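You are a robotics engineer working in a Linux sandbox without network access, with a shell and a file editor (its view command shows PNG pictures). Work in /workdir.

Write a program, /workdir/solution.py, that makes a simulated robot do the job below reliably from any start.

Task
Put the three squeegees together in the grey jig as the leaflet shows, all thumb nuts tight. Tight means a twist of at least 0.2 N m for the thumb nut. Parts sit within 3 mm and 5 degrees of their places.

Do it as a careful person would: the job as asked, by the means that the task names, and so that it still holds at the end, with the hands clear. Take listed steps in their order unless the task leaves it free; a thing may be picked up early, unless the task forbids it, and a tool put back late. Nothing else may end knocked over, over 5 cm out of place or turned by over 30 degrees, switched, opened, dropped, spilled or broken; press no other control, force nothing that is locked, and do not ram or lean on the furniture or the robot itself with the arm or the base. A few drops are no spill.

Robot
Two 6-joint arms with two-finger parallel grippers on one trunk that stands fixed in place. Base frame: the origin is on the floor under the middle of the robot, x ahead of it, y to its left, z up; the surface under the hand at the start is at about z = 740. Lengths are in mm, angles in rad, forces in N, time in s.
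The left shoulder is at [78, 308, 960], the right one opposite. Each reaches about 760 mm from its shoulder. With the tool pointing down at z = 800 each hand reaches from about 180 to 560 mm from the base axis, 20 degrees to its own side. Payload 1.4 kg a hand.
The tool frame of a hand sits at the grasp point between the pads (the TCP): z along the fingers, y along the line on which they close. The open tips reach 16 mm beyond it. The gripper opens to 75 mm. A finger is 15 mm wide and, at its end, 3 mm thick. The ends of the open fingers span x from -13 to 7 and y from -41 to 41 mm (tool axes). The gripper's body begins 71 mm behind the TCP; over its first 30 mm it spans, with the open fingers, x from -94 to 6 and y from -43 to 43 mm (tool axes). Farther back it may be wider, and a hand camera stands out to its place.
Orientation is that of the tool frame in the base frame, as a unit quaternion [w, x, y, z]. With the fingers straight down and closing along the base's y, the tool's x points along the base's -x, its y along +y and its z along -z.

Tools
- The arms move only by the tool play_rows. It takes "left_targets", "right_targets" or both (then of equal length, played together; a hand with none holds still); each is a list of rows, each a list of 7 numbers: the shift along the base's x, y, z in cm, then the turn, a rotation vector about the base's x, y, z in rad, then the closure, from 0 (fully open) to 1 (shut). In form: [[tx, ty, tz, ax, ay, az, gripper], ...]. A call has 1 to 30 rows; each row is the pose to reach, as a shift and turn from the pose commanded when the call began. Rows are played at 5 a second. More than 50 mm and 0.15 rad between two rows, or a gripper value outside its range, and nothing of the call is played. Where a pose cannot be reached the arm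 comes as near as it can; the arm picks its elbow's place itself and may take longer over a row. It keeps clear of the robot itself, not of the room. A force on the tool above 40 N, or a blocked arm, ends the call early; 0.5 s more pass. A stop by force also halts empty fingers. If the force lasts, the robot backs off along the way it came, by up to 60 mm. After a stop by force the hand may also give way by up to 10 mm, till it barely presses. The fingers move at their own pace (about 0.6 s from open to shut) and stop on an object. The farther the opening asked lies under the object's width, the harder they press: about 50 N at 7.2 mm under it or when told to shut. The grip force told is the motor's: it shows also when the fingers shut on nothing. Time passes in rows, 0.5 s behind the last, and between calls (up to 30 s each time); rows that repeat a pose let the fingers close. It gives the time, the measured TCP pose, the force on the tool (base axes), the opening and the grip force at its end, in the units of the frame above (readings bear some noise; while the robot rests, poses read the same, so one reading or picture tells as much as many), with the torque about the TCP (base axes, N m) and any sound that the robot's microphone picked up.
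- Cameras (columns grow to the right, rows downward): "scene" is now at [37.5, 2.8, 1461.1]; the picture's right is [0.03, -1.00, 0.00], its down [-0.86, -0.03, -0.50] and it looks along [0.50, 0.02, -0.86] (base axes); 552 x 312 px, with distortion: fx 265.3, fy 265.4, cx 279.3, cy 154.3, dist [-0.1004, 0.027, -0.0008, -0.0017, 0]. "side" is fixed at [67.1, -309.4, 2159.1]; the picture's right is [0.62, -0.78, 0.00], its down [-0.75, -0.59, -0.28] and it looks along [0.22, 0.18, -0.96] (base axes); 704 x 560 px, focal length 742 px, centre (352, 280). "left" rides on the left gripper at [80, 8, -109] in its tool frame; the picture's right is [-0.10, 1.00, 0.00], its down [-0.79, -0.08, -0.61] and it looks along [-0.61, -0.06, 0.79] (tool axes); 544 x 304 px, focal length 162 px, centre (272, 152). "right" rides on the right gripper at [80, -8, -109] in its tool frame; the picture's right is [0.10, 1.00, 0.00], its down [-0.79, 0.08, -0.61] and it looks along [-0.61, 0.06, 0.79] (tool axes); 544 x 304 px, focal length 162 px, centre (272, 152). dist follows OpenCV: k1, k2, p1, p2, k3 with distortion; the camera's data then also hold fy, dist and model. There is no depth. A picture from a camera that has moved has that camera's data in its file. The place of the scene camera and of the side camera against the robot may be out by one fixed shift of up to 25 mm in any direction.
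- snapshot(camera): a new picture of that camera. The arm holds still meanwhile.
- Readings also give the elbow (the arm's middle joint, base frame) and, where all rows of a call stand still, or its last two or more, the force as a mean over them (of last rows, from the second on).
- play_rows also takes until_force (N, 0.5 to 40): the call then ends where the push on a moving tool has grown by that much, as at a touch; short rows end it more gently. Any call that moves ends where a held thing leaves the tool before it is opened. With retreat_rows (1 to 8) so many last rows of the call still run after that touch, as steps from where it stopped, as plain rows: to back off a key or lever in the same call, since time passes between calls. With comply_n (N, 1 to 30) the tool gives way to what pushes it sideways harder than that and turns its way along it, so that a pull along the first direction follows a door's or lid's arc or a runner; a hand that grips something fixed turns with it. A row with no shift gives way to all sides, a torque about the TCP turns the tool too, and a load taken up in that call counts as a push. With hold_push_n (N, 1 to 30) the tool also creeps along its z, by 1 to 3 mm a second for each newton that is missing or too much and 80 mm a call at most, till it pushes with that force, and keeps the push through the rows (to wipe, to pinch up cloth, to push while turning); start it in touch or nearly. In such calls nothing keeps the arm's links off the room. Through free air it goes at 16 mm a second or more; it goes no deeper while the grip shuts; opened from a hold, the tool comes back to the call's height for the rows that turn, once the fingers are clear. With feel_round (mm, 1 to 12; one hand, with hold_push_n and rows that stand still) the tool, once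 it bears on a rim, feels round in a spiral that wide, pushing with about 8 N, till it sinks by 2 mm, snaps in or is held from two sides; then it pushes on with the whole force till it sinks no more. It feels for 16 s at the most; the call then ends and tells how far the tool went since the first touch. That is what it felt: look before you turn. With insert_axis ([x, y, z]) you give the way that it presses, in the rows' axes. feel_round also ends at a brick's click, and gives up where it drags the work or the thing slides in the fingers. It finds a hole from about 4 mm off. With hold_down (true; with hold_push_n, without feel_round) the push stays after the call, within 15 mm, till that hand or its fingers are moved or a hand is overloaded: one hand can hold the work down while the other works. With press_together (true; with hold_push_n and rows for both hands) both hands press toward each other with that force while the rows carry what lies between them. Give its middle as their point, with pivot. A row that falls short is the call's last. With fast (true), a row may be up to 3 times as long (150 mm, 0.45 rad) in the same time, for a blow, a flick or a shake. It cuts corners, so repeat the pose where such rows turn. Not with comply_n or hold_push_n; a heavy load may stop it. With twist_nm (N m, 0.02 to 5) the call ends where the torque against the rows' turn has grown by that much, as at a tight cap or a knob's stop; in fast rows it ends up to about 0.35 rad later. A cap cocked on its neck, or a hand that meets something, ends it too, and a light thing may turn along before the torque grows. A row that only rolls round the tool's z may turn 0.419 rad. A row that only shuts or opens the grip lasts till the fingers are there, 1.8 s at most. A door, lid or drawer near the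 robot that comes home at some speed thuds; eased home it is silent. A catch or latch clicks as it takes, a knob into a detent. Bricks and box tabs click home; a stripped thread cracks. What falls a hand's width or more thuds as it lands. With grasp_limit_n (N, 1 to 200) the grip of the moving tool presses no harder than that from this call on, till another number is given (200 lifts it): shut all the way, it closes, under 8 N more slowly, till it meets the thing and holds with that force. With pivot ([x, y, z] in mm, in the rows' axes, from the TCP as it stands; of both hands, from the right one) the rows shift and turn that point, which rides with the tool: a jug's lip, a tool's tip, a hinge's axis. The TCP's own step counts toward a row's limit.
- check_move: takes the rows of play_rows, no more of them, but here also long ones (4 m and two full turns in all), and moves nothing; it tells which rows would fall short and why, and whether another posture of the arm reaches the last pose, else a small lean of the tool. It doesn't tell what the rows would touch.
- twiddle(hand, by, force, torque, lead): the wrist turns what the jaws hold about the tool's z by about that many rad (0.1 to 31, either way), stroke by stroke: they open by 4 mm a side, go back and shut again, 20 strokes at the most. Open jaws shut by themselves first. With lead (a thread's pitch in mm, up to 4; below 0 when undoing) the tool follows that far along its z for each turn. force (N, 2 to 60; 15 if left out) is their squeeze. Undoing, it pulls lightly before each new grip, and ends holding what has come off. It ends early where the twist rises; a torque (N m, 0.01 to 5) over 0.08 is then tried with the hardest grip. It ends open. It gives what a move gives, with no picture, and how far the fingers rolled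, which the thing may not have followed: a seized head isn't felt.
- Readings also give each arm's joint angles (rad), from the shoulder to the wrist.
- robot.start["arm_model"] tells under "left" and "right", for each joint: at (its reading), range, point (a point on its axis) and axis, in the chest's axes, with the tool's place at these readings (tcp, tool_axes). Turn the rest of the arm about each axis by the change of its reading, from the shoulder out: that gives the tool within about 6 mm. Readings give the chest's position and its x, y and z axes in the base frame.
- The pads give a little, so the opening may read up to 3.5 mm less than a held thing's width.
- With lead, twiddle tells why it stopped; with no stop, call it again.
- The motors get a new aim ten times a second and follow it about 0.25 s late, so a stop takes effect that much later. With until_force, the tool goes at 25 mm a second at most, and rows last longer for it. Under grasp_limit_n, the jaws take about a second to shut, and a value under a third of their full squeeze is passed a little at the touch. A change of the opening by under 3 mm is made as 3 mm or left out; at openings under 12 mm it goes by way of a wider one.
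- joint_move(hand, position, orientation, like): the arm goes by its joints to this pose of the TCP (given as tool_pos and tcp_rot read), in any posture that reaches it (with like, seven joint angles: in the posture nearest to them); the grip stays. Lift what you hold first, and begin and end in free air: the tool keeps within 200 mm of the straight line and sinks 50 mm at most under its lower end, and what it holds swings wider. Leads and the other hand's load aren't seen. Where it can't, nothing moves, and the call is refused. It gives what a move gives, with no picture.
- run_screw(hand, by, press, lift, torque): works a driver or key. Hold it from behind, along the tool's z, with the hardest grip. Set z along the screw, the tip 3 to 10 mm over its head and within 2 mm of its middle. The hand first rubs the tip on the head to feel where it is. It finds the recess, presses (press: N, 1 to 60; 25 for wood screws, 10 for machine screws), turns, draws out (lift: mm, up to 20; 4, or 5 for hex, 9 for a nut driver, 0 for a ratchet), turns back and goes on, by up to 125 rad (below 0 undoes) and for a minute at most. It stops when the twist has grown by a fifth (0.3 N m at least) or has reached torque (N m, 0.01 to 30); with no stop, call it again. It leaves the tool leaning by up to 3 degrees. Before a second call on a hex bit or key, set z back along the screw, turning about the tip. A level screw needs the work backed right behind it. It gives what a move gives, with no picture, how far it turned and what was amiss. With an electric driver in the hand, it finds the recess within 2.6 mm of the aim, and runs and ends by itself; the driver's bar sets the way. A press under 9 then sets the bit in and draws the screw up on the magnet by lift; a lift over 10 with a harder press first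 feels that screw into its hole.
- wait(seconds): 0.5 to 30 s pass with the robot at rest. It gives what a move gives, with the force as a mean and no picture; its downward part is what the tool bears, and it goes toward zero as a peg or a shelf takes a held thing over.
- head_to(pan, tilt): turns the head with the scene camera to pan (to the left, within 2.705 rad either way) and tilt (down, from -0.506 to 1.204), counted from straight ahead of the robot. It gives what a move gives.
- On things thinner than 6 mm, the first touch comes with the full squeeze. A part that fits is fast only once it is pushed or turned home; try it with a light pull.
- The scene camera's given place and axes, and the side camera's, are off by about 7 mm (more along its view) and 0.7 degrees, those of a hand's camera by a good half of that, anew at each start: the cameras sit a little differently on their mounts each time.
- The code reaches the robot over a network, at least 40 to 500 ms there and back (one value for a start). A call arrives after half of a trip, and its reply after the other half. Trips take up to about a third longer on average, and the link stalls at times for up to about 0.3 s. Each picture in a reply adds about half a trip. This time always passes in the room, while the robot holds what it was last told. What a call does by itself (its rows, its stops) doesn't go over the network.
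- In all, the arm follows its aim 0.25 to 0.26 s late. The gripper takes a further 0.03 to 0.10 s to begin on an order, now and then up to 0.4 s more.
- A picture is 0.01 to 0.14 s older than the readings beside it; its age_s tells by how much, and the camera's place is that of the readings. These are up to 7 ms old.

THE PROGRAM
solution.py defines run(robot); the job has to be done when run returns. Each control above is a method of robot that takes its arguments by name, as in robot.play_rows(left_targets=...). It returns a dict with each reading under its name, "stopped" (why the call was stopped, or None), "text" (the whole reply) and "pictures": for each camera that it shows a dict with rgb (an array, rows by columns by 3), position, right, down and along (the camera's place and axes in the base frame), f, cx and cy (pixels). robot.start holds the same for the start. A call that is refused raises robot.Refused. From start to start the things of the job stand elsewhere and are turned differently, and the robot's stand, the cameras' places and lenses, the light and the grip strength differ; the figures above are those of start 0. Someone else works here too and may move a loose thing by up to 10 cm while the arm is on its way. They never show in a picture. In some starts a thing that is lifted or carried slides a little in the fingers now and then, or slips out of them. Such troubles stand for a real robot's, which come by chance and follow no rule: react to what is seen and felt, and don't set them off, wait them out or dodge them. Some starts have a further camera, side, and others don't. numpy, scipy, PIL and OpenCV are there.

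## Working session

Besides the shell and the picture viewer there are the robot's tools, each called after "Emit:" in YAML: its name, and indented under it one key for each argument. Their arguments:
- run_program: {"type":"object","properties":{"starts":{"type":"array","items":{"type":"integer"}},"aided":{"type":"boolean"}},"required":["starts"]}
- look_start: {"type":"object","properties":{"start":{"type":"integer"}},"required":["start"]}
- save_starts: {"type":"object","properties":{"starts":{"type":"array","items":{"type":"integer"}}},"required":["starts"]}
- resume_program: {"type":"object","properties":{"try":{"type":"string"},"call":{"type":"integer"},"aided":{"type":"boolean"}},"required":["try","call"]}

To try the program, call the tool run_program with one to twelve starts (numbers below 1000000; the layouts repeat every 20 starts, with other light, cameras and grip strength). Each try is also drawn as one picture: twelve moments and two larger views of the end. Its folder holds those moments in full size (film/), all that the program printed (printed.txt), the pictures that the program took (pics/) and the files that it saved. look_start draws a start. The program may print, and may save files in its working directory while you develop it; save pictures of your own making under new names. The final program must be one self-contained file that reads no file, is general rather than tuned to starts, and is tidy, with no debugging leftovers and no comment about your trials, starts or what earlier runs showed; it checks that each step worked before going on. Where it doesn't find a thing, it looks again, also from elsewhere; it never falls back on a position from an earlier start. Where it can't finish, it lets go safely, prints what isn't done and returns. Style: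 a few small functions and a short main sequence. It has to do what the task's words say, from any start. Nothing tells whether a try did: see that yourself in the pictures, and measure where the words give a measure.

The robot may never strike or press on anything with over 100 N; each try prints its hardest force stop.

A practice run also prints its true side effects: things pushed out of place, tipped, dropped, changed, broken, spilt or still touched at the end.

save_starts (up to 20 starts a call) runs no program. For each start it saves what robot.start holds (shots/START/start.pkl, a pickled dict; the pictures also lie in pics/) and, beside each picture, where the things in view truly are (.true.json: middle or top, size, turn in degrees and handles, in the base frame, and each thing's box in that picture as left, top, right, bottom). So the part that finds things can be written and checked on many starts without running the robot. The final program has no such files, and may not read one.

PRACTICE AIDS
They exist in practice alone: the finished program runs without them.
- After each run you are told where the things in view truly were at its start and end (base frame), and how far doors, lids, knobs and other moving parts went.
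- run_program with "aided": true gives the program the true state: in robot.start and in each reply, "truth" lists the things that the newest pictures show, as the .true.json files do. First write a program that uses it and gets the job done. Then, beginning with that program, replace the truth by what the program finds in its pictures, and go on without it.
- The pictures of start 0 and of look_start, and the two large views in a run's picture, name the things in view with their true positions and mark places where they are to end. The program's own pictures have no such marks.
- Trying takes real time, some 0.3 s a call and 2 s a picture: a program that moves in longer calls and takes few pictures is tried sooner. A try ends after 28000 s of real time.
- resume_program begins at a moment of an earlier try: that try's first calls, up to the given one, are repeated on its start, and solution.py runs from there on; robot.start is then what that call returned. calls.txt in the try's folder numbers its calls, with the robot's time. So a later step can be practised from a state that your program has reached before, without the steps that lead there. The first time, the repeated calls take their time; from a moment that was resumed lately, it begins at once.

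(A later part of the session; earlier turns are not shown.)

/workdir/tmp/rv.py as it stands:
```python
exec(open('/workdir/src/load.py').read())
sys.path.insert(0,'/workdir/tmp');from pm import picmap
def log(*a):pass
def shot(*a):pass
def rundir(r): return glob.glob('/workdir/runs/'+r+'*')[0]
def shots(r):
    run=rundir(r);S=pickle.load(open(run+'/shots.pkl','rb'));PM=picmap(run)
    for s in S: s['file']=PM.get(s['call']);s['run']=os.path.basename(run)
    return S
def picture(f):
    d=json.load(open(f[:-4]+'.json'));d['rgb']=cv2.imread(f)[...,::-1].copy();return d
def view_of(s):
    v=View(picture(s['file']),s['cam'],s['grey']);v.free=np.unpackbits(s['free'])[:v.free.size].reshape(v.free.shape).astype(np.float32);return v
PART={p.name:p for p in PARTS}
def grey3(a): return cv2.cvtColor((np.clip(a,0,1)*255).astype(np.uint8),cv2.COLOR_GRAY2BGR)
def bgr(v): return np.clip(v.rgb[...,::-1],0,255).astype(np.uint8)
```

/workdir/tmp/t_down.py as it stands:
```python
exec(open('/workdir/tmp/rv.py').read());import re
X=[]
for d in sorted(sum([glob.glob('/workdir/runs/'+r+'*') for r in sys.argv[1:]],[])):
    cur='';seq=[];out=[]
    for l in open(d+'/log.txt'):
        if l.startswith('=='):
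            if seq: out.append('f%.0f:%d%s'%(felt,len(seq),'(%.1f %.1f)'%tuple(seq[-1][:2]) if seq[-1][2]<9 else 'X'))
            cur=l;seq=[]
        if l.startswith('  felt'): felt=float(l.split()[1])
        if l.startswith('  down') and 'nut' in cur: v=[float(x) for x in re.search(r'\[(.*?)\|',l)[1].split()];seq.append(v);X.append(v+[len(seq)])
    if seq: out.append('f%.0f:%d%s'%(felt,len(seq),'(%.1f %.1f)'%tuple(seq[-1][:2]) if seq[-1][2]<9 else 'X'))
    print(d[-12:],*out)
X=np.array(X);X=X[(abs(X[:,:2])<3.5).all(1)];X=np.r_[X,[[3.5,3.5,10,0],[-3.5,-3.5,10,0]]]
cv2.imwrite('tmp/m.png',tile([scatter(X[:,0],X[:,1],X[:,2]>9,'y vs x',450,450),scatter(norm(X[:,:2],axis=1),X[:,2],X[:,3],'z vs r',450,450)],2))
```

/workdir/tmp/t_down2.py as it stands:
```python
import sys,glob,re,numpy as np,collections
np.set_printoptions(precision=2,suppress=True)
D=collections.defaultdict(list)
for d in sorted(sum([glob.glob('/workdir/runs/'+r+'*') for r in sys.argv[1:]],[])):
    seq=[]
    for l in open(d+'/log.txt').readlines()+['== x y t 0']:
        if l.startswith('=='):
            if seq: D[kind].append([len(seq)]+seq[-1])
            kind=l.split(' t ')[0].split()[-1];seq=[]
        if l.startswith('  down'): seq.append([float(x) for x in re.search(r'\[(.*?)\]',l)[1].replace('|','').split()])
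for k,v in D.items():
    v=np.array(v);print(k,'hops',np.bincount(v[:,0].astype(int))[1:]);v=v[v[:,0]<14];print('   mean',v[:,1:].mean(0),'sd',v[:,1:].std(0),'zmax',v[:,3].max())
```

```bash
cd /workdir; python3 tmp/rep.py 044 | grep -v "\] stopped in" | cut -c1-135; python3 tmp/t_down.py 044; python3 tmp/t_down2.py 044
```

```text
044_start400 steps 31 stopovers 0 pulls 0 hops 0 last: withdraw
044_start402 steps 17 stopovers 0 pulls 0 hops 0 last: withdraw
    [151 place long handle] STOP 192 stopped in row 6 (left hand): the held thing left the tool; the co
    [151 place long handle] the long handle is not to be found
    [151 place long handle] the long handle lies out of reach
    [151 place long handle] the long handle is not to be found
044_start404 steps 38 stopovers 0 pulls 0 hops 0 last: withdraw
    [73 fetch_jig] STOP 98 stopped in row 2 (left hand): the held thing left the tool; the com
    [1122 place long right nut] the fingers do not get down to the long squeegee's right nut
    [1284 return_jig] STOP 1309 stopped in row 2 (left hand): the held thing left the tool; the c
044_start408 steps 38 stopovers 0 pulls 0 hops 0 last: withdraw
    [450 place short left nut] STOP 467 stopped in row 3 (left hand): the held thing left the tool; the co
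    [1058 place long right nut] STOP 1107 stopped in row 4 (right hand): the held thing left the tool; the 
    [1058 place long right nut] the fingers do not get down to the long squeegee's right nut
    [1058 place long right nut] the long squeegee's right nut is not in the fingers
    [1058 place long right nut] the fingers do not get down to the long squeegee's right nut
    [1058 place long right nut] the long squeegee's right nut is not in the fingers
    [1058 place long right nut] the fingers do not get down to the long squeegee's right nut
044_start409 steps 24 stopovers 0 pulls 0 hops 0 last: withdraw
    [375 place short left nut] TEXT  left hand : row  (row : the arm would meet the robot's body; short by
    [375 place short left nut] the short squeegee's left nut is not where it was
    [375 place short left nut] TEXT  left hand : row  (row : the arm would meet the robot's body; short by
    [375 place short left nut] the short squeegee's left nut is not where it was
    [375 place short left nut] TEXT  left hand : row  (row : the arm would meet the robot's body; short by
    [375 place short left nut] the short squeegee's left nut is not where it was
    [375 place short left nut] TEXT  left hand : row  (row : the arm would meet the robot's body; short by
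    [375 place short left nut] the short squeegee's left nut is not where it was
    [375 place short left nut] TEXT  left hand : row  (row : the arm would meet the robot's body; short by
    [375 place short left nut] the short squeegee's left nut is not where it was
    [375 place short left nut] TEXT  left hand : row  (row : the arm would meet the robot's body; short by
    [375 place short left nut] the short squeegee's left nut is not where it was
    [375 place short left nut] TEXT  left hand : row  (row : the arm would meet the robot's body; short by
    [375 place short left nut] the short squeegee's left nut is not where it was
    [375 place short left nut] TEXT  left hand : row  (row : the arm would meet the robot's body; short by
    [375 place short left nut] the short squeegee's left nut is not where it was
    [375 place short left nut] TEXT  left hand : row  (row : the arm would meet the robot's body; short by
    [375 place short left nut] TEXT  left hand : row  (row : joint  at its end ( is at the shoulder); shor
    [375 place short left nut] TEXT  left hand : row  (row : joint ,  at its end ( is at the shoulder); sh
    [375 place short left nut] the short squeegee's left nut is not where it was
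    [375 place short left nut] TEXT  left hand : row  (row : the arm would meet the robot's body; short by
    [375 place short left nut] the short squeegee's left nut is not where it was
    [375 withdraw] TEXT  left hand : row  (row : the arm would meet the robot's body; short by
044_start410 steps 35 stopovers 0 pulls 0 hops 0 last: withdraw
    [71 fetch_jig] STOP 102 stopped in row 1 (left hand): the held thing left the tool; the co
044_start411 steps 35 stopovers 0 pulls 0 hops 0 last: withdraw
    [910 place long left nut] the fingers do not get down to the long squeegee's left nut
    [910 place long left nut] the long squeegee's left nut does not sit in its place
    [1049 place long right nut] the fingers do not get down to the long squeegee's right nut
044_start413 steps 35 stopovers 0 pulls 0 hops 0 last: withdraw
    [73 fetch_jig] STOP 96 stopped in row 2 (left hand): the held thing left the tool; the com
044_start414 steps 36 stopovers 0 pulls 0 hops 0 last: withdraw
    [72 fetch_jig] STOP 96 stopped in row 2 (left hand): the held thing left the tool; the com
044_start415 steps 45 stopovers 0 pulls 0 hops 0 last: withdraw
    [524 place short left nut] STOP 541 stopped in row 5 (left hand): the held thing left the tool; the co
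    [908 place medium right nut] the fingers do not get down to the medium squeegee's right nut
    [908 place medium right nut] TEXT  heard: thud, thud, thud
    [1288 place long right nut] the long squeegee's right nut is not to be found
044_start416 steps 34 stopovers 0 pulls 0 hops 0 last: withdraw
    [73 fetch_jig] STOP 103 stopped in row 1 (right hand): the held thing left the tool; the c
    [754 place medium left nut] STOP 777 stopped in row 7 (left hand): the held thing left the tool; the co
044_start419 steps 32 stopovers 0 pulls 0 hops 0 last: withdraw
044_start400 f15:1(0.4 -0.0) f19:1(0.3 -1.1) f14:1(0.5 -0.4) f14:2(0.7 -0.7) f17:1(0.3 -0.1) f10:2(-0.2 -0.2)
044_start402
044_start404 f17:1(1.1 -0.2) f14:1(0.6 -0.6) f12:1(0.1 0.2) f13:1(-0.3 -0.0) f14:1(0.5 0.6) f14:2(0.9 -0.2)
044_start408 f12:1(-0.0 -0.2) f12:1(0.1 -0.0) f13:1(0.2 -0.1) f14:1(0.6 -0.3) f13:1(0.1 -0.1)
044_start409
044_start410 f18:1(0.8 0.0) f12:1(0.5 -1.0) f11:1(-0.1 -0.3) f14:2(-0.6 -0.3) f14:1(-0.1 0.3) f10:10(0.2 0.4)
044_start411 f16:1(0.7 0.9) f21:1(0.2 0.4) f13:1(-0.3 0.9) f14:1(0.6 -0.6) f16:1(-2.8 0.2) f15:3(1.2 -0.3)
044_start413 f11:1(0.9 -0.4) f14:4(0.1 -0.8) f14:1(-0.1 0.2) f14:1(0.3 -0.5) f13:1(-0.0 0.9) f12:2(-0.6 -0.3)
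044_start414 f15:1(0.7 -0.0) f16:1(0.9 -0.5) f14:1(0.3 -0.3) f20:1(1.5 -0.4) f15:1(0.5 0.6) f15:1(0.1 0.3)
044_start415 f13:1(0.3 0.0) f13:1(0.1 -0.9) f14:5(-2.6 0.6) f12:1(1.2 -0.6) f13:1(-0.0 0.5)
044_start416 f13:1(0.6 0.4) f14:1(0.8 -0.2) f13:1(1.0 -0.2) f15:1(-0.1 0.0) f12:2(0.8 0.0) f12:1(-0.3 -0.7)
044_start419 f18:1(0.4 0.1) f21:3(2.0 -0.8) f14:1(0.4 -0.0) f16:1(0.2 -0.7) f14:1(0.6 -0.3) f11:12(-2.0 -1.2)
handle hops [31  1  1  0  2]
   mean [-0.01  0.22  0.96 -0.13 -0.16  0.07] sd [0.65 0.27 0.56 0.36 0.43 0.12] zmax 2.4
rubber hops [31  1  0  0  1]
   mean [-0.09  0.29 14.38 -0.02  0.36  0.02] sd [0.7  0.33 1.27 0.25 0.86 0.24] zmax 17.3
bar hops [32  1]
   mean [ 0.17 -0.11  7.42  0.05 -0.15 -0.11] sd [0.83 0.4  1.34 0.19 1.17 0.26] zmax 10.1
nut hops [46  6  2  1  1  0  0  0  0  1  0  1]
   mean [ 0.24 -0.14  6.73  0.06 -0.02 -0.07] sd [0.8  0.48 0.44 0.17 0.22 0.34] zmax 7.6
```

```bash
cd /workdir && wc -l src/*.py && cat src/a_core.py
```

```text
  482 src/a_core.py
  115 src/b_cal.py
  198 src/c_parts.py
  151 src/d_bench.py
   27 src/dbg.py
  398 src/e_steps.py
   12 src/f_main.py
    2 src/load.py
   18 src/spy.py
   11 src/x_blk.py
   18 src/x_body.py
   21 src/x_collect.py
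   22 src/x_dev.py
   24 src/x_look.py
   10 src/x_nutviews.py
   17 src/x_res.py
 1526 total
"""Puts three squeegees together in the jig: handles, rubbers, clamp bars, thumb nuts. Lengths in mm, angles in rad."""
from contextlib import suppress
from copy import copy
from dataclasses import dataclass, replace
from itertools import product

import cv2
import numpy as np
from numpy.linalg import inv, norm
from scipy.optimize import least_squares
from scipy.spatial.transform import Rotation

DEG = np.pi / 180
UP = np.array([0, 0, 1.])
TABLE, MAT, RAILS = 740, 749, 757           # heights in the room
TIP = 16                                    # the fingertips reach so far beyond the TCP


class Trouble(Exception):
    """A step did not work."""


# ---------------------------------------------------------------- rigid poses

def rigid(shift=(0, 0, 0), turn=(0, 0, 0)):
    shift, turn = (np.array(part, float) for part in np.broadcast_arrays(shift, turn))
    pose = np.zeros(shift.shape[:-1] + (4, 4))
    pose[..., :3, :3] = Rotation.from_rotvec(turn.reshape(-1, 3)).as_matrix().reshape(pose[..., :3, :3].shape)
    pose[..., :3, 3], pose[..., 3, 3] = shift, 1
    return pose


def at(x=0, y=0, z=0, yaw=0):
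    return rigid(np.stack(np.broadcast_arrays(x, y, z), -1), np.multiply.outer(yaw, UP))


def raised(pose, height):
    return at(z=height) @ pose


def from_six(numbers):
    return rigid(numbers[..., :3], numbers[..., 3:])


def six(pose):
    """A pose as its shift and its rotation vector."""
    turn = Rotation.from_matrix(pose[..., :3, :3].reshape(-1, 3, 3)).as_rotvec()
    return np.concatenate([pose[..., :3, 3], turn.reshape(pose.shape[:-2] + (3,))], -1)


def apply(pose, points):
    shift = pose[:3, 3] if pose.ndim == 2 else pose[..., None, :3, 3]
    return np.asarray(points) @ np.swapaxes(pose[..., :3, :3], -1, -2) + shift


def heading(vector):
    return np.arctan2(vector[..., 1], vector[..., 0])


def yaw_of(pose):
    return heading(pose[..., 0])


def tilt_of(pose):
    return np.arccos(np.clip(pose[..., 2, 2], -1, 1))


def unit(vector):
    return vector / (norm(vector, axis=-1, keepdims=True) + 1e-9)


def grid(*axes):
    return np.stack(np.meshgrid(*axes, indexing='ij'), -1).reshape(-1, len(axes))


DOWN = rigid(turn=(0, np.pi, 0))
NUDGES = np.vstack([np.zeros(6), np.eye(6) * 1e-4])


# ---------------------------------------------------------------- shapes

class Shape:
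    """Points on a thing's edges, and its convex solids. An edge point is a place, a direction and the normals of
    the two faces that meet there; faint ones only show where they are part of the outline."""

    def __init__(self):
        self.edges, self.faint, self.solids = np.zeros((0, 4, 3)), np.zeros(0, bool), []

    def mark(self, rows, faint=False):
        self.edges = np.concatenate([self.edges, np.reshape(rows, (-1, 4, 3))])
        self.faint = np.concatenate([self.faint, np.broadcast_to(faint, len(rows))])
        return self

    def line(self, a, b, face1, face2, gap=2.5, faint=False):
        a, b = np.array(a, float), np.array(b, float)
        places = np.linspace(a, b, min(int(norm(b - a) / gap), 24) + 2)[1:-1]
        return self.mark([[place, unit(b - a), face1, face2] for place in places], faint)

    def prism(self, profile, x0, x1, gap=2.5, faint=False):
        """A counter-clockwise (y, z) profile drawn out along x."""
        profile = np.array(profile, float)
        ahead = np.roll(profile, -1, 0)
        normals = unit(np.cross(np.c_[np.zeros(len(profile)), ahead - profile], [1, 0, 0]))
        for k, (a, b) in enumerate(zip(profile, ahead)):
            self.line([x0, *a], [x1, *a], normals[k - 1], normals[k], gap, faint)
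            self.line([x0, *a], [x0, *b], normals[k], [-1, 0, 0], gap, faint)
            self.line([x1, *a], [x1, *b], normals[k], [1, 0, 0], gap, faint)
        sides = np.c_[normals, -(normals[:, 1:] * profile).sum(1)]
        self.solids.append(np.r_[sides, [[-1, 0, 0, x0], [1, 0, 0, -x1]]])
        return self

    def slab(self, half_x, half_y, height, gap=2.5):
        return self.prism([(-half_y, 0), (half_y, 0), (half_y, height), (-half_y, height)], -half_x, half_x, gap)

    def circle(self, centre, radius, count=16):
        return self.mark([[centre + radius * out, np.cross(UP, out), UP, -out] for out in spokes(count)])

    def lathe(self, profile, count):
        """A convex (radius, z) profile, from below, turned about z."""
        profile = np.array([(0, profile[0][1]), *profile, (0, profile[-1][1])], float)
        slopes, planes = unit(np.diff(profile, axis=0)), []
        for out in spokes(count):
            side, axes = np.cross(UP, out), np.array([out, UP])
            corners, faces = profile @ axes, slopes[:, ::-1] * [1, -1] @ axes
            planes += [[*face, -face @ corner] for face, corner in zip(faces, corners)]
            self.mark([[corner, side, *pair] for corner, *pair in zip(corners[1:], faces, faces[1:])], True)
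            for a, b, face in zip(corners[1:], corners[2:-1], faces[1:]):
                self.line(a, b, face - side * np.pi / count, face + side * np.pi / count, 1.8, True)
        self.solids.append(np.array(planes))
        return self

    def add(self, other, pose=np.eye(4)):
        self.solids = self.solids + [planes @ inv(pose) for planes in other.solids]
        moved = other.edges @ pose[:3, :3].T
        moved[:, 0] += pose[:3, 3]
        return self.mark(moved, other.faint)

    def points(self, pose):
        return apply(pose, self.edges[:, 0])

    def hides(self, eye, points):
        hidden = np.zeros(len(points), bool)
        for planes in self.solids:
            start, slope = planes @ [*eye, 1] + .15, (points - eye) @ planes[:, :3].T + 1e-9
            cut = -start / slope
            hidden |= np.where(slope < 0, cut, 0).max(1) < np.where(slope > 0, cut, 1).min(1)
        return hidden


def spokes(count):
    return at(yaw=np.arange(count) * 2 * np.pi / count)[:, :3, 0]


# In the frames of the jig and its parts, x runs along the squeegees, y to their backs and z up from the underside.
LENGTHS, SLOT_Y, STUD_X, STUD_Y, STUD_TOP = (100, 150, 200), (-90, 5, 100), (30, 50, 70), -15, 34
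PLATE, SLOT_HALF = 16, 28.5


def jig_shape():
    jig = Shape().slab(129.2, 149.35, PLATE, 5)
    top = jig.edges[:, 0, 2] == PLATE
    jig.edges, jig.faint = jig.edges[top], jig.faint[top]
    wall = Shape().prism([(0, 0), (8, 0), (8, 8), (2, 8), (0, 6.3)], -28, 0, 2.6, True)
    for length, y in zip(LENGTHS, SLOT_Y):
        for quarter in range(4):
            along, across = (length / 2 + .5, SLOT_HALF)[::1 - 2 * (quarter % 2)]
            for end in (along + 8, 20 - along):
                jig.add(wall, at(0, y, PLATE, quarter * np.pi / 2) @ at(end, across))
    return jig


def handle_shape(size):
    half, ridge = LENGTHS[size] / 2, [(28, 0), (28, 15), (23, 20), (-2, 20)]
    handle = Shape().prism([(-28, 0), *ridge, (-2, 8), (-28, 8)], -half, half)
    handle.solids = Shape().slab(half, 28, 8).prism([(-2, 0), *ridge], -half, half).solids
    stud = Shape().lathe([(3, 8), (3, STUD_TOP - .6), (2.4, STUD_TOP)], 16)
    return handle.add(stud, at(-STUD_X[size], STUD_Y)).add(stud, at(STUD_X[size], STUD_Y))


def strip_shape(size, width, thickness, hole_y):
    strip = Shape().slab(LENGTHS[size] / 2, width / 2, thickness)
    for x in (-STUD_X[size], STUD_X[size]):
        strip.circle((x, hole_y, thickness), 3.3)
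    return strip


def nut_shape():
    """A little smaller than it is, as its colour shows it."""
    return Shape().lathe([(7.4, .5), (7.4, 6.5)], 24).lathe([(12, 6.5), (12, 14.7), (11, 15.7)], 40).circle(UP * 16, 2.3)


FINGER_BACK = [(5.74, 3, 14), (5.95, 4.52, 5), (5.24, 7.2, -8), (6.55, 11.18, -22), (6.13, 17.69, -36)]
FINGER_PAD = [(-5.24, 0, 15), (-18.3, 0, 0), (-30.96, 0, -20)]


def finger_shape(opening):
    fingers = Shape()
    for side in (-1, 1):
        for chain in (FINGER_BACK, FINGER_PAD, [(5, 0, 16.8), (5, 3, 16.8)], [(4.5, 0, 15.35), (-5.5, 0, 15.35)]):
            points = (np.array(chain) + [0, opening / 2, 0]) * [1, side, 1]
                fingers.line(a, b, [1, 0, -1], [-1, 0, 1], 2)
    return fingers


# ---------------------------------------------------------------- pictures

def sample(image, spots):
    if not spots.size:
        return np.zeros(spots.shape[:-1] + image.shape[2:])
    return cv2.remap(image, spots.astype(np.float32), None, cv2.INTER_LINEAR)


class View:
    """A picture with its camera's pose in the room, and the colour in which that camera shows the jig's grey."""

    def __init__(self, picture, pose=None, grey=None):
        self.data, self.rgb, self.grey = picture, picture['rgb'].astype(np.float32), grey
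        self.light = cv2.GaussianBlur((self.rgb / 255) ** 2.2, (0, 0), .6)
        self.free = np.ones(self.rgb.shape[:2], np.float32)
        axes = np.transpose([picture['right'], picture['down'], picture['along']])
        self.pose = rigid(picture['position'], Rotation.from_matrix(axes).as_rotvec()) if pose is None else pose

    def pixels(self, points):
        """Where points of the room lie in the picture."""
        data, local = self.data, (points - self.pose[:3, 3]) @ self.pose[:3, :3]
        x, y = (local[..., k] / np.maximum(local[..., 2], 1) for k in (0, 1))
        if 'dist' in data:
            k1, k2, p1, p2, k3 = data['dist']
            r = np.minimum(x * x + y * y, 3)
            gain = 1 + k1 * r + k2 * r ** 2 + k3 * r ** 3
            x, y = x * gain + 2 * p1 * x * y + p2 * (r + 2 * x * x), y * gain + p1 * (r + 2 * y * y) + 2 * p2 * x * y
        return np.stack([data['f'] * x + data['cx'] - .5, data.get('fy', data['f']) * y + data['cy'] - .5], -1)

    def cover(self, points):
        """Leave out the part of the picture that these points span."""
        hull = cv2.convexHull(np.round(self.pixels(points)).astype(np.int32))
        cv2.fillConvexPoly(self.free, hull, 0)
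        cv2.polylines(self.free, [hull], True, 0, 5)

    def outline(self, shape, pose):
        """The shape's edge points that show at this pose, with their pixels and their normals in the picture."""
        points, along, face1, face2 = shape.edges.transpose(1, 0, 2)
        eye, spots = apply(inv(pose), self.pose[:3, 3]), self.pixels(apply(pose, points))
        front1, front2 = (((eye - points) * face).sum(1) > 0 for face in (face1, face2))
        clear = sample(self.free, spots[None])[0] > .99
        shown = np.flatnonzero(np.where(shape.faint, front1 ^ front2, front1 | front2) & clear)
        shown = shown[~shape.hides(eye, points[shown])]
        tangent = unit(self.pixels(apply(pose, points[shown] + .1 * along[shown])) - spots[shown])
        return points[shown], spots[shown], tangent[:, ::-1] * [1, -1]

    def edges_near(self, spots, normals, reach):
        """The strongest edge within reach of each spot, along its normal: its pixel and a weight."""
        steps = np.arange(-reach - 1, reach + 1.01, .5)
        line = spots[:, None] + normals[:, None] * steps[:, None]
        colour = sum(sample(self.light, line + k * normals[:, None, ::-1] * [1, -1]) for k in (-1, 0, 1)) / 3
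        slope = norm(colour[:, 2:] - colour[:, :-2], axis=2)
        contrast = 116 * slope[:, 1:-1] / (colour[:, 2:-2].mean(2) + .01) ** .55
        before, here, after, steps = slope[:, :-2], slope[:, 1:-1], slope[:, 2:], steps[2:-2]
        score = np.where((here >= before) & (here > after), contrast, 0) * np.exp(-.5 * (steps / reach) ** 2)
        best = np.arange(len(spots)), score.argmax(1)
        fine = np.clip((before - after)[best] / np.minimum((before - 2 * here + after)[best], -1e-6) / 4, -.5, .5)
        weight = np.clip((contrast[best] - 4) / 20, 0, 1) * (score[best] > 0)
        return spots + normals * (steps[best[1]] + fine)[:, None], weight


@dataclass
class Fit:
    pose: np.ndarray
    information: np.ndarray
    points: np.ndarray                      # the shape's edge points that show, and whether the picture has an edge there
    met: np.ndarray

    @property
    def share(self):
        return self.met.sum() / max(len(self.met), 1)


def fit(view, shape, guess, spread, reach):
    """Lay the shape on the picture's edges, from a guess that may be off by the spread and by reach pixels."""
    change, prior = np.zeros(6), np.diag(np.array(spread, float) ** -2)
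    for reach in np.geomspace(reach, 1.5, 6):
        points, spots, normals = view.outline(shape, guess @ from_six(change))
        if len(points) < 12:
            return Fit(guess, prior, points, np.zeros(len(points), bool))
        edges, weight = view.edges_near(spots, normals, reach)
        for _ in range(3):
            miss = ((view.pixels(apply(guess @ from_six(change + NUDGES), points)) - edges) * normals).sum(-1)
            slope, trust = (miss[1:] - miss[0]) * 1e4, 4 * weight / (1 + (4 * miss[0] / reach) ** 2)
            information = (slope * trust) @ slope.T + prior
            change -= np.linalg.solve(information, (slope * trust) @ miss[0] + prior @ change)
    return Fit(guess @ from_six(change), information, points, (abs(miss[0]) < .7) & (weight > .2))


def best_fit(view, shape, guesses, spread, reach):
    return max((fit(view, shape, guess, spread, reach) for guess in guesses), key=lambda found: found.share)


def likeliest(view, shape, poses, count):
    """Of many similar poses, a few distinct ones at which the shape lies best on the picture's edges."""
    points, _, normals = view.outline(shape, poses[len(poses) // 2])
    some = slice(None, None, len(points) // 120 + 1)
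    soft, spots = cv2.GaussianBlur(np.log(view.rgb + 12), (0, 0), 1.3), view.pixels(apply(poses, points[some]))
    slopes = [sample(cv2.Sobel(soft, -1, 1 - k, k) * view.free[..., None], spots) for k in (0, 1)]
    scores = np.minimum(abs(slopes[0] * normals[some, :1] + slopes[1] * normals[some, 1:]).max(2), .7).sum(1)
    for _ in range(count):
        best = scores.argmax()
        yield poses[best]
        scores[norm(spots - spots[best], axis=2).sum(1) < 4 * spots.shape[1]] = 0


NEARBY = rigid(grid(np.arange(-21, 22, 3), np.arange(-21, 22, 3), (-7, 0, 7)))


def locate(view, shape, guess, spread, shifts=NEARBY, enough=.6):
    """The shape's fit at the guess or, if the picture doesn't bear that out well enough, at one of the shifts."""
    found = fit(view, shape, guess, spread, 5)
    if found.share < enough:
        found = best_fit(view, shape, [found.pose, *likeliest(view, shape, guess @ shifts, 3)], spread, 4)
    return found


# ---------------------------------------------------------------- arms

# An arm's errors: of its base (6), its joints (6) and its camera (6), and the shift that stretching adds (3).
ERROR_SPREAD = np.r_[25, 25, 6, .015, .015, .01, .015, .015, .02, [.06] * 3, 2.3, 2.3, 4.7, [.006] * 3, 10, 10, 3]

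# A hand with its camera and wrist, as balls; the front, half width and top of the beam that bears the arms.
HAND = np.array([(x, side * y, z) for side in (-1, 1) for x, y, z in (
    (-7, 10, 0), (-18, 25, -33), (-9, 29, -55), (-79, 28, -60), (-70, 35, -130), (85, 4, -122), (-44, 0, -240))])
BEAM, BALL_RADIUS, COLUMN_RADIUS = (160, 431, 856), 30, 56


def stretch(angles):
    """0 while the elbow is well bent, growing to about 1 as it straightens and the readings stray."""
    return np.maximum(0, .96 - angles[..., 2]) / .4


class Arm:
    """One arm. Its poses are true ones: the readings are corrected by the errors that its camera has shown."""

    def __init__(self, robot, side):
        self.robot, self.side, self.name, self.reply, self.closure = robot, side, f'{side} arm', robot.start, 0.
        model, chest = robot.start['arm_model'][side], np.array(robot.start['chest position'])
        self.used = [k for k, (low, high) in enumerate(model['range']) if low < high]
        self.zero, self.range, points, axes = (
            np.array(model[key])[self.used] for key in ('at', 'range', 'point', 'axis'))
        self.points, self.axes = points + chest, unit(axes)
        self.range[2, 0] = .4                                   # keep the elbow bent
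        self.rest = rigid(model['tcp'] + chest, Rotation.from_matrix(np.transpose(model['tool_axes'])).as_rotvec())
        self.mount = inv(self.rest) @ View(robot.start['pictures'][side]).pose
        self.errors, self.grey, self.wall, self.aim = np.zeros(len(ERROR_SPREAD)), None, np.inf, self.angles()

    @property
    def base(self):
        return self.points[0, :2] + self.errors[:2]

    def read(self, name):
        return np.array(self.reply[f'{self.side}_{name}'], float)

    def chain(self, angles):
        """The tool's pose as the motors reckon it."""
        turns = rigid(turn=self.axes * (angles - self.zero)[..., None])
        turns[..., :3, 3] = self.points - (turns[..., :3, :3] @ self.points[..., None])[..., 0]
        pose = self.rest
        for k in range(5, -1, -1):
            pose = turns[..., k, :, :] @ pose
        return pose

    def angles(self):
        """The joint angles, refined by the finer reading of the tool's place."""
        angles = self.read('joint angles')[self.used]
        places = self.chain(angles + NUDGES)[:, :3, 3]
        return angles + np.linalg.pinv((places[1:] - places[0]).T * 1e4) @ (self.read('tool_pos') - places[0])

    def tool(self, angles=None, errors=None):
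        angles, errors = self.angles() if angles is None else angles, self.errors if errors is None else errors
        shoulder = rigid(self.points[1])
        pose = shoulder @ from_six(errors[:6]) @ inv(shoulder) @ self.chain(angles + errors[6:12])
        pose[..., :3, 3] += stretch(angles)[..., None] * errors[18:]
        return pose

    def lens(self, errors=None):
        """The camera's pose in the tool's frame."""
        return self.mount @ from_six((self.errors if errors is None else errors)[12:18])

    def clearance(self, angles):
        """How far the hand keeps from the beam, from the arm's own column and from the wall on its left."""
        balls = apply(self.chain(angles), HAND)
        beam = norm(np.maximum(abs(balls) - BEAM, 0), axis=-1)
        column = norm((balls - self.points[0])[..., :2], axis=-1) - COLUMN_RADIUS
        wall = self.wall - apply(self.tool(angles), HAND)[..., 1]
        return np.min([beam, column, wall], (0, -1)) - BALL_RADIUS

    def solve(self, goals):
        """Joint angles that bring the tool to the goals, and by how much each is missed or lacks clearance."""
        outward = heading((goals @ [-44, 0, -240, 1])[..., :2] - self.base)
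        roll = (yaw_of(goals) - outward) % (2 * np.pi) - np.pi
        sense = self.axes[0, 2]
        angles = np.stack(np.broadcast_arrays(sense * outward, .6, 1.4, 1., 1.57, -sense * roll), -1)
        for _ in range(12):
            miss = six(inv(goals)[..., None, :, :] @ self.tool(angles[..., None, :] + NUDGES)) * np.repeat([1, 200], 3)
            slope, miss = (miss[..., 1:, :] - miss[..., :1, :]) * 1e4, miss[..., 0, :]
            change = np.linalg.solve(slope @ np.swapaxes(slope, -1, -2) + np.eye(6), slope @ miss[..., None])[..., 0]
            change /= np.maximum(1, abs(change).max(-1, keepdims=True) / .5)
            angles = np.clip(angles - change, self.range[:, 0] + .03, self.range[:, 1] - .03)
        return angles, np.maximum(norm(miss, axis=-1), -self.clearance(angles))

    def reaches(self, goals):
        return self.solve(goals)[1] < .05

    def effort(self, tools):
        """How awkward these poses of the tool are: infinite if near the end of the arm's reach."""
        angles, miss = self.solve(np.array([tools, at(*(10 * unit(tools[:, :2, 3] - self.base)).T, 50) @ tools]))
        awkward = stretch(angles[0]) ** 2 + (tilt_of(tools @ DOWN) / .6) ** 2 + (angles[0, :, 5] / 2.3) ** 4
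        return np.where(miss.max(0) < .05, awkward, np.inf)

    def within_reach(self, goal):
        """The goal, moved towards the arm's base or away from it as far as it takes."""
        goals = rigid(np.outer(sorted(range(-80, 240, 8), key=abs), [*unit(self.base - goal[:2, 3]), 0])) @ goal
        return goals[self.reaches(goals).argmax()]

    def go(self, *goals, opening=None, pace=35, rest=0, follow=.2, **limits):
        """Move through the goals, evenly in the joints, by up to pace mm a row. Tells whether a limit stopped it."""
        if opening is not None:
            self.closure = float(np.clip(1 - opening / 75, 0, 1))
        path = [self.aim]
        for angles, miss in zip(*self.solve(np.array(goals))) if goals else ():
            if miss > 8:
                raise Trouble(f"a place is out of the {self.side} arm's reach")
            trial = self.chain(np.linspace(path[-1], angles, 9))
            moves = six(inv(trial[:-1]) @ trial[1:]) * 8
            turns = *norm(moves[:, 3:], axis=1), *abs(angles - path[-1])
            rows = max(norm(moves[:, :3], axis=1).max() / pace, max(turns) / .14)
            path += list(np.linspace(path[-1], angles, int(rows) + 2)[1:])
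        poses = self.chain(np.array(path + path[-1:] * (rest if goals else max(rest, 1))))
        for first in range(0, len(poses) - 1, 20):
            start, ahead = poses[first], poses[first + 1:first + 21]
            shifts, turns = ahead[:, :3, 3] - start[:3, 3], six(ahead @ inv(start))[:, 3:]
            rows = np.c_[shifts / 10, turns, np.full(len(ahead), self.closure)]
            self.reply = self.robot.play_rows(**{f'{self.side}_targets': rows.tolist()}, **limits)
            if self.reply['stopped']:
                break
        # The aim is lost at a stop; otherwise the readings only keep it from drifting.
        self.aim = path[-1] + (self.angles() - path[-1]) * (1 if self.reply['stopped'] else follow)
        if self.reply['stopped'] and not limits:
            raise Trouble(self.reply['stopped'])
        return bool(self.reply['stopped'])

    def settle(self, goal):
        """Go to the goal, and make up for what the joints' friction leaves missing."""
        for _ in range(3):
            self.go(goal, follow=.5)
            if norm((self.tool() - goal)[:3, 3]) < 1.3:
                break
        log('   settled', _ + 1, (self.tool() - goal)[:3, 3]) #D

    def travel(self, goal, height=832, **how):
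        """Up, across at a safe height and down to the goal. What the fingers hold stays level."""
        way = self.tool(np.linspace(self.angles(), self.solve(goal)[0], 7))
        way[:, 2, 3] = np.maximum(way[:, 2, 3], height)
        upright = at(*way[:, :3, 3].T, heading(way[:, :3, 1])) @ at(yaw=-np.pi / 2) @ DOWN
        leans = six(inv(upright) @ way)
        way = np.array([self.within_reach(pose) for pose in upright @ from_six(np.linspace(leans[0], leans[-1], 7))])
        self.go(*way[self.reaches(way)], goal, **how)

    def park(self):
        aside = at(260, self.base[1] + 145 * np.sign(self.base[1]), 960) @ DOWN
        if norm(self.tool() - aside) > 50:
            self.travel(aside)

    def look(self):
        """A picture from the hand's camera, with the gripper itself left out."""
        tool, half = self.tool(), self.read('grip_width') / 2
        view = View(self.robot.snapshot(camera=self.side)['pictures'][self.side], tool @ self.lens(), self.grey)
        tip = np.array(FINGER_BACK[:3] + FINGER_PAD + [(6, 0, 17), (6, 3, 17)])
        root = np.array(FINGER_BACK[2:] + FINGER_PAD[2:] + [(6, 0, -8), (6, 27, -54), (6, 24, -71), (-60, 0, -71)])
        for side in (-1, 1):
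            for points in (tip, root):
                view.cover(apply(tool, (points + [0, half, 0]) * [1, side, 1]))
        view.cover(apply(tool, grid((6, -94), (-48, 48), (-60, -100))))
        return view
```

```bash
cd /workdir && cat src/d_bench.py
```

```text
# ---------------------------------------------------------------- the bench

# Points of the gripper that come near things when it leans: on its fingers, its body and its camera.
GRIPPER = np.r_[grid((6, -42), (-38, 38), [-36]), grid((6, -44, -94), (-43, 0, 43), [-71]),
                grid((60, 115), (-25, 25), [-85])]
LIKENESS = [(0, 0, 0, .1), (2, 2, 2, .05)]  # how fast two grips cease to be alike: by their places, and by their axes too


@dataclass
class Plan:
    arm: Arm
    source: np.ndarray                      # the part's pose where it lies
    grip: np.ndarray                        # the tool's pose on the part
    goal: np.ndarray                        # the part's pose where it is to go
    width: float                            # what will lie between the fingers
    effort: float


class Bench:
    """The robot, the jig and the parts that are in it so far."""

    def __init__(self, robot):
        self.robot, self.arms = robot, [Arm(robot, 'left'), Arm(robot, 'right')]
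        self.jig, self.home, self.grey, self.fitted, self.tried, self.carried = None, None, None, [], [], {}

    def work(self, *more):
        """The shape of the jig with the parts in it."""
        shape = Shape().add(JIG)
        for part in {*self.fitted, *more}:
            shape.add(part.shape, part.seat)
        return shape

    def use(self, arm):
        """The arm, with the other one out of its way."""
        self.arms[arm is self.arms[0]].park()
        return arm

    def overview(self, pan=0):
        """A picture from the head, with the arms out of the way."""
        for arm in self.arms:
            arm.park()
        self.robot.head_to(pan=pan, tilt=1)
        return View(self.robot.snapshot(camera='scene')['pictures']['scene'], grey=self.grey)

    def find_jig(self):
        for pan in (0, .3, -.3):
            view = self.overview(pan)
            found = spot_jig(view, self.work())
            log('jig', fmt(found.pose), round(found.share, 2)) #D
            if found.share > .3:
                self.jig, self.grey = found.pose, plate_colour(view, found.pose) if self.grey is None else self.grey
                return self.jig
        raise Trouble('the jig is not to be seen')

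    def nearer_arm(self, pose):
        return min(self.arms, key=lambda arm: norm(pose[:2, 3] - arm.base))

    def view_from_above(self, arm, pose, height, roll=0):
        """A picture from the hand, with the fingers so high over a thing."""
        offset = pose[:2, 3] - arm.base
        lean = np.interp(norm(offset), (140, 300, 650), (-.35, .15, .5))
        tool = leaning(pose[:3, 3] + UP * (height + TIP), heading(offset) + roll, lean, heading(offset))
        arm.travel(arm.within_reach(tool), opening=75)
        return arm.look()

    def searches(self):
        """Pictures of the table: from the head, then from the hands."""
        for pan in (0, .55, -.55):
            yield self.overview(pan)
        for arm in self.arms:
            for x, y in ((300, .3), (450, .8), (450, 1.4), (280, 1.3)):
                yield self.view_from_above(arm, at(x, y * arm.base[1], MAT), 170)
            arm.park()

    def hide_fitted(self, view, part):
        """The picture without those parts of this kind that are in the jig already."""
        for other in self.fitted:
            if type(other) is type(part):
                view.cover(other.shape.points(self.jig @ other.seat))
        return view

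    def examine(self, part, rough):
        """The part's pose from close by, or None if it isn't there."""
        arm, height = self.nearer_arm(rough), max(45, part.size[2] + 18 + part.size[0] / 5)
        views = [self.hide_fitted(self.view_from_above(arm, rough, height, roll), part) for roll in part.view_rolls]
        pose = part.measure(views, rough)
        if pose is None:
            arm.park()
        return pose

    def candidates(self, part):
        """Rough poses at which the part may lie, beginning with where it was last carried to."""
        if part in self.carried:
            yield self.carried.pop(part)
        for view in self.searches():
            yield from spot(self.hide_fitted(view, part), part, np.array([450, 0, MAT]), (310, 660), 3)

    def find(self, part):
        for rough in self.candidates(part):
            log('  spotted', fmt(rough)) #D
            if (pose := self.examine(part, rough)) is not None:
                return pose
        raise Trouble(f'the {part.name} is not to be found')

    def see_seat(self, view, part, *more):
        """The part's seat as this picture shows it: by the jig, and then by the squeegee, which has play in it."""
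        work, stack = self.work(*more), Shape()
        for other in {*self.fitted, *more}:
            if other.slot == part.slot:
                stack.add(other.shape, inv(part.seat) @ other.seat)
        found = locate(view, work, self.jig, (10, 10, 6, .02, .02, .04))
        shot('jig', view, work, found, self.jig) #D
        if found.share < .4:
            raise Trouble('the jig is not where it was')
        self.jig, stack.solids = found.pose, Shape().add(work, inv(part.seat)).solids
        found = fit(view, stack, self.jig @ part.seat, (.6, .6, .2, .001, .001, .006), 2)
        shot('seat', view, stack, found, self.jig @ part.seat) #D
        return found.pose

    def effort(self, arm, tools):
        """How awkward these poses of the tool are: infinite if the gripper comes too near other things."""
        points = apply(inv(self.jig) @ tools, GRIPPER)
        over_work = np.zeros(points.shape[:-1], bool)
        for part in self.fitted:
            over_work |= (abs(points[..., :2] - part.seat[:2, 3]) < part.size[:2] / 2 + 12).all(-1)
        clear = (points[..., 2] > np.where(over_work, PLATE + 42, 28)).all(-1)
        efforts = np.full(clear.shape, np.inf)
        if clear.any():
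            efforts[clear] = arm.effort(tools[clear])
        return efforts

    def hindrance(self, tools, width):
        """What speaks against these grips: the open fingers would come down on the work, or they were tried before."""
        sides = np.r_[grid((-6, 6), (7, 11), [13]), grid((-18, 6), (7, 12), [0]), grid([-30], (7, 15), [-20])]
        points = apply(inv(self.jig) @ tools, np.r_[sides, sides * [1, -1, 1]] + np.repeat([[0, .5, 0], [0, -.5, 0]], 10, 0) * width)
        blocked = self.work().hides(1e4 * UP, points.reshape(-1, 3)).reshape(points.shape[:-1])
        again = sum(np.exp(-norm((tools - tool) * scale, axis=(-2, -1))) for tool in self.tried for scale in LIKENESS)
        return blocked.sum(-1) + again

    def plan(self, sources, options, goals, width):
        """The easiest way to take a thing from one of its equal poses, with one of the grips, to one of the goals."""
        plans, hindrance = [], self.hindrance(sources[:, None] @ options, width) + abs(options[:, 0, 3]) / 40
        for arm in self.arms if len(goals) else ():
            here = self.effort(arm, sources[:, None] @ options) + hindrance
            usable = np.isfinite(here).any(0)
            there = self.effort(arm, goals[:, None] @ options[usable])
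            for grip, start, end in zip(options[usable], here.T[usable], there.T):
                plans.append(Plan(arm, sources[start.argmin()], grip, goals[end.argmin()], width, start.min() + end.min()))
        return min((plan for plan in plans if plan.effort < np.inf), key=lambda plan: plan.effort, default=None)
```

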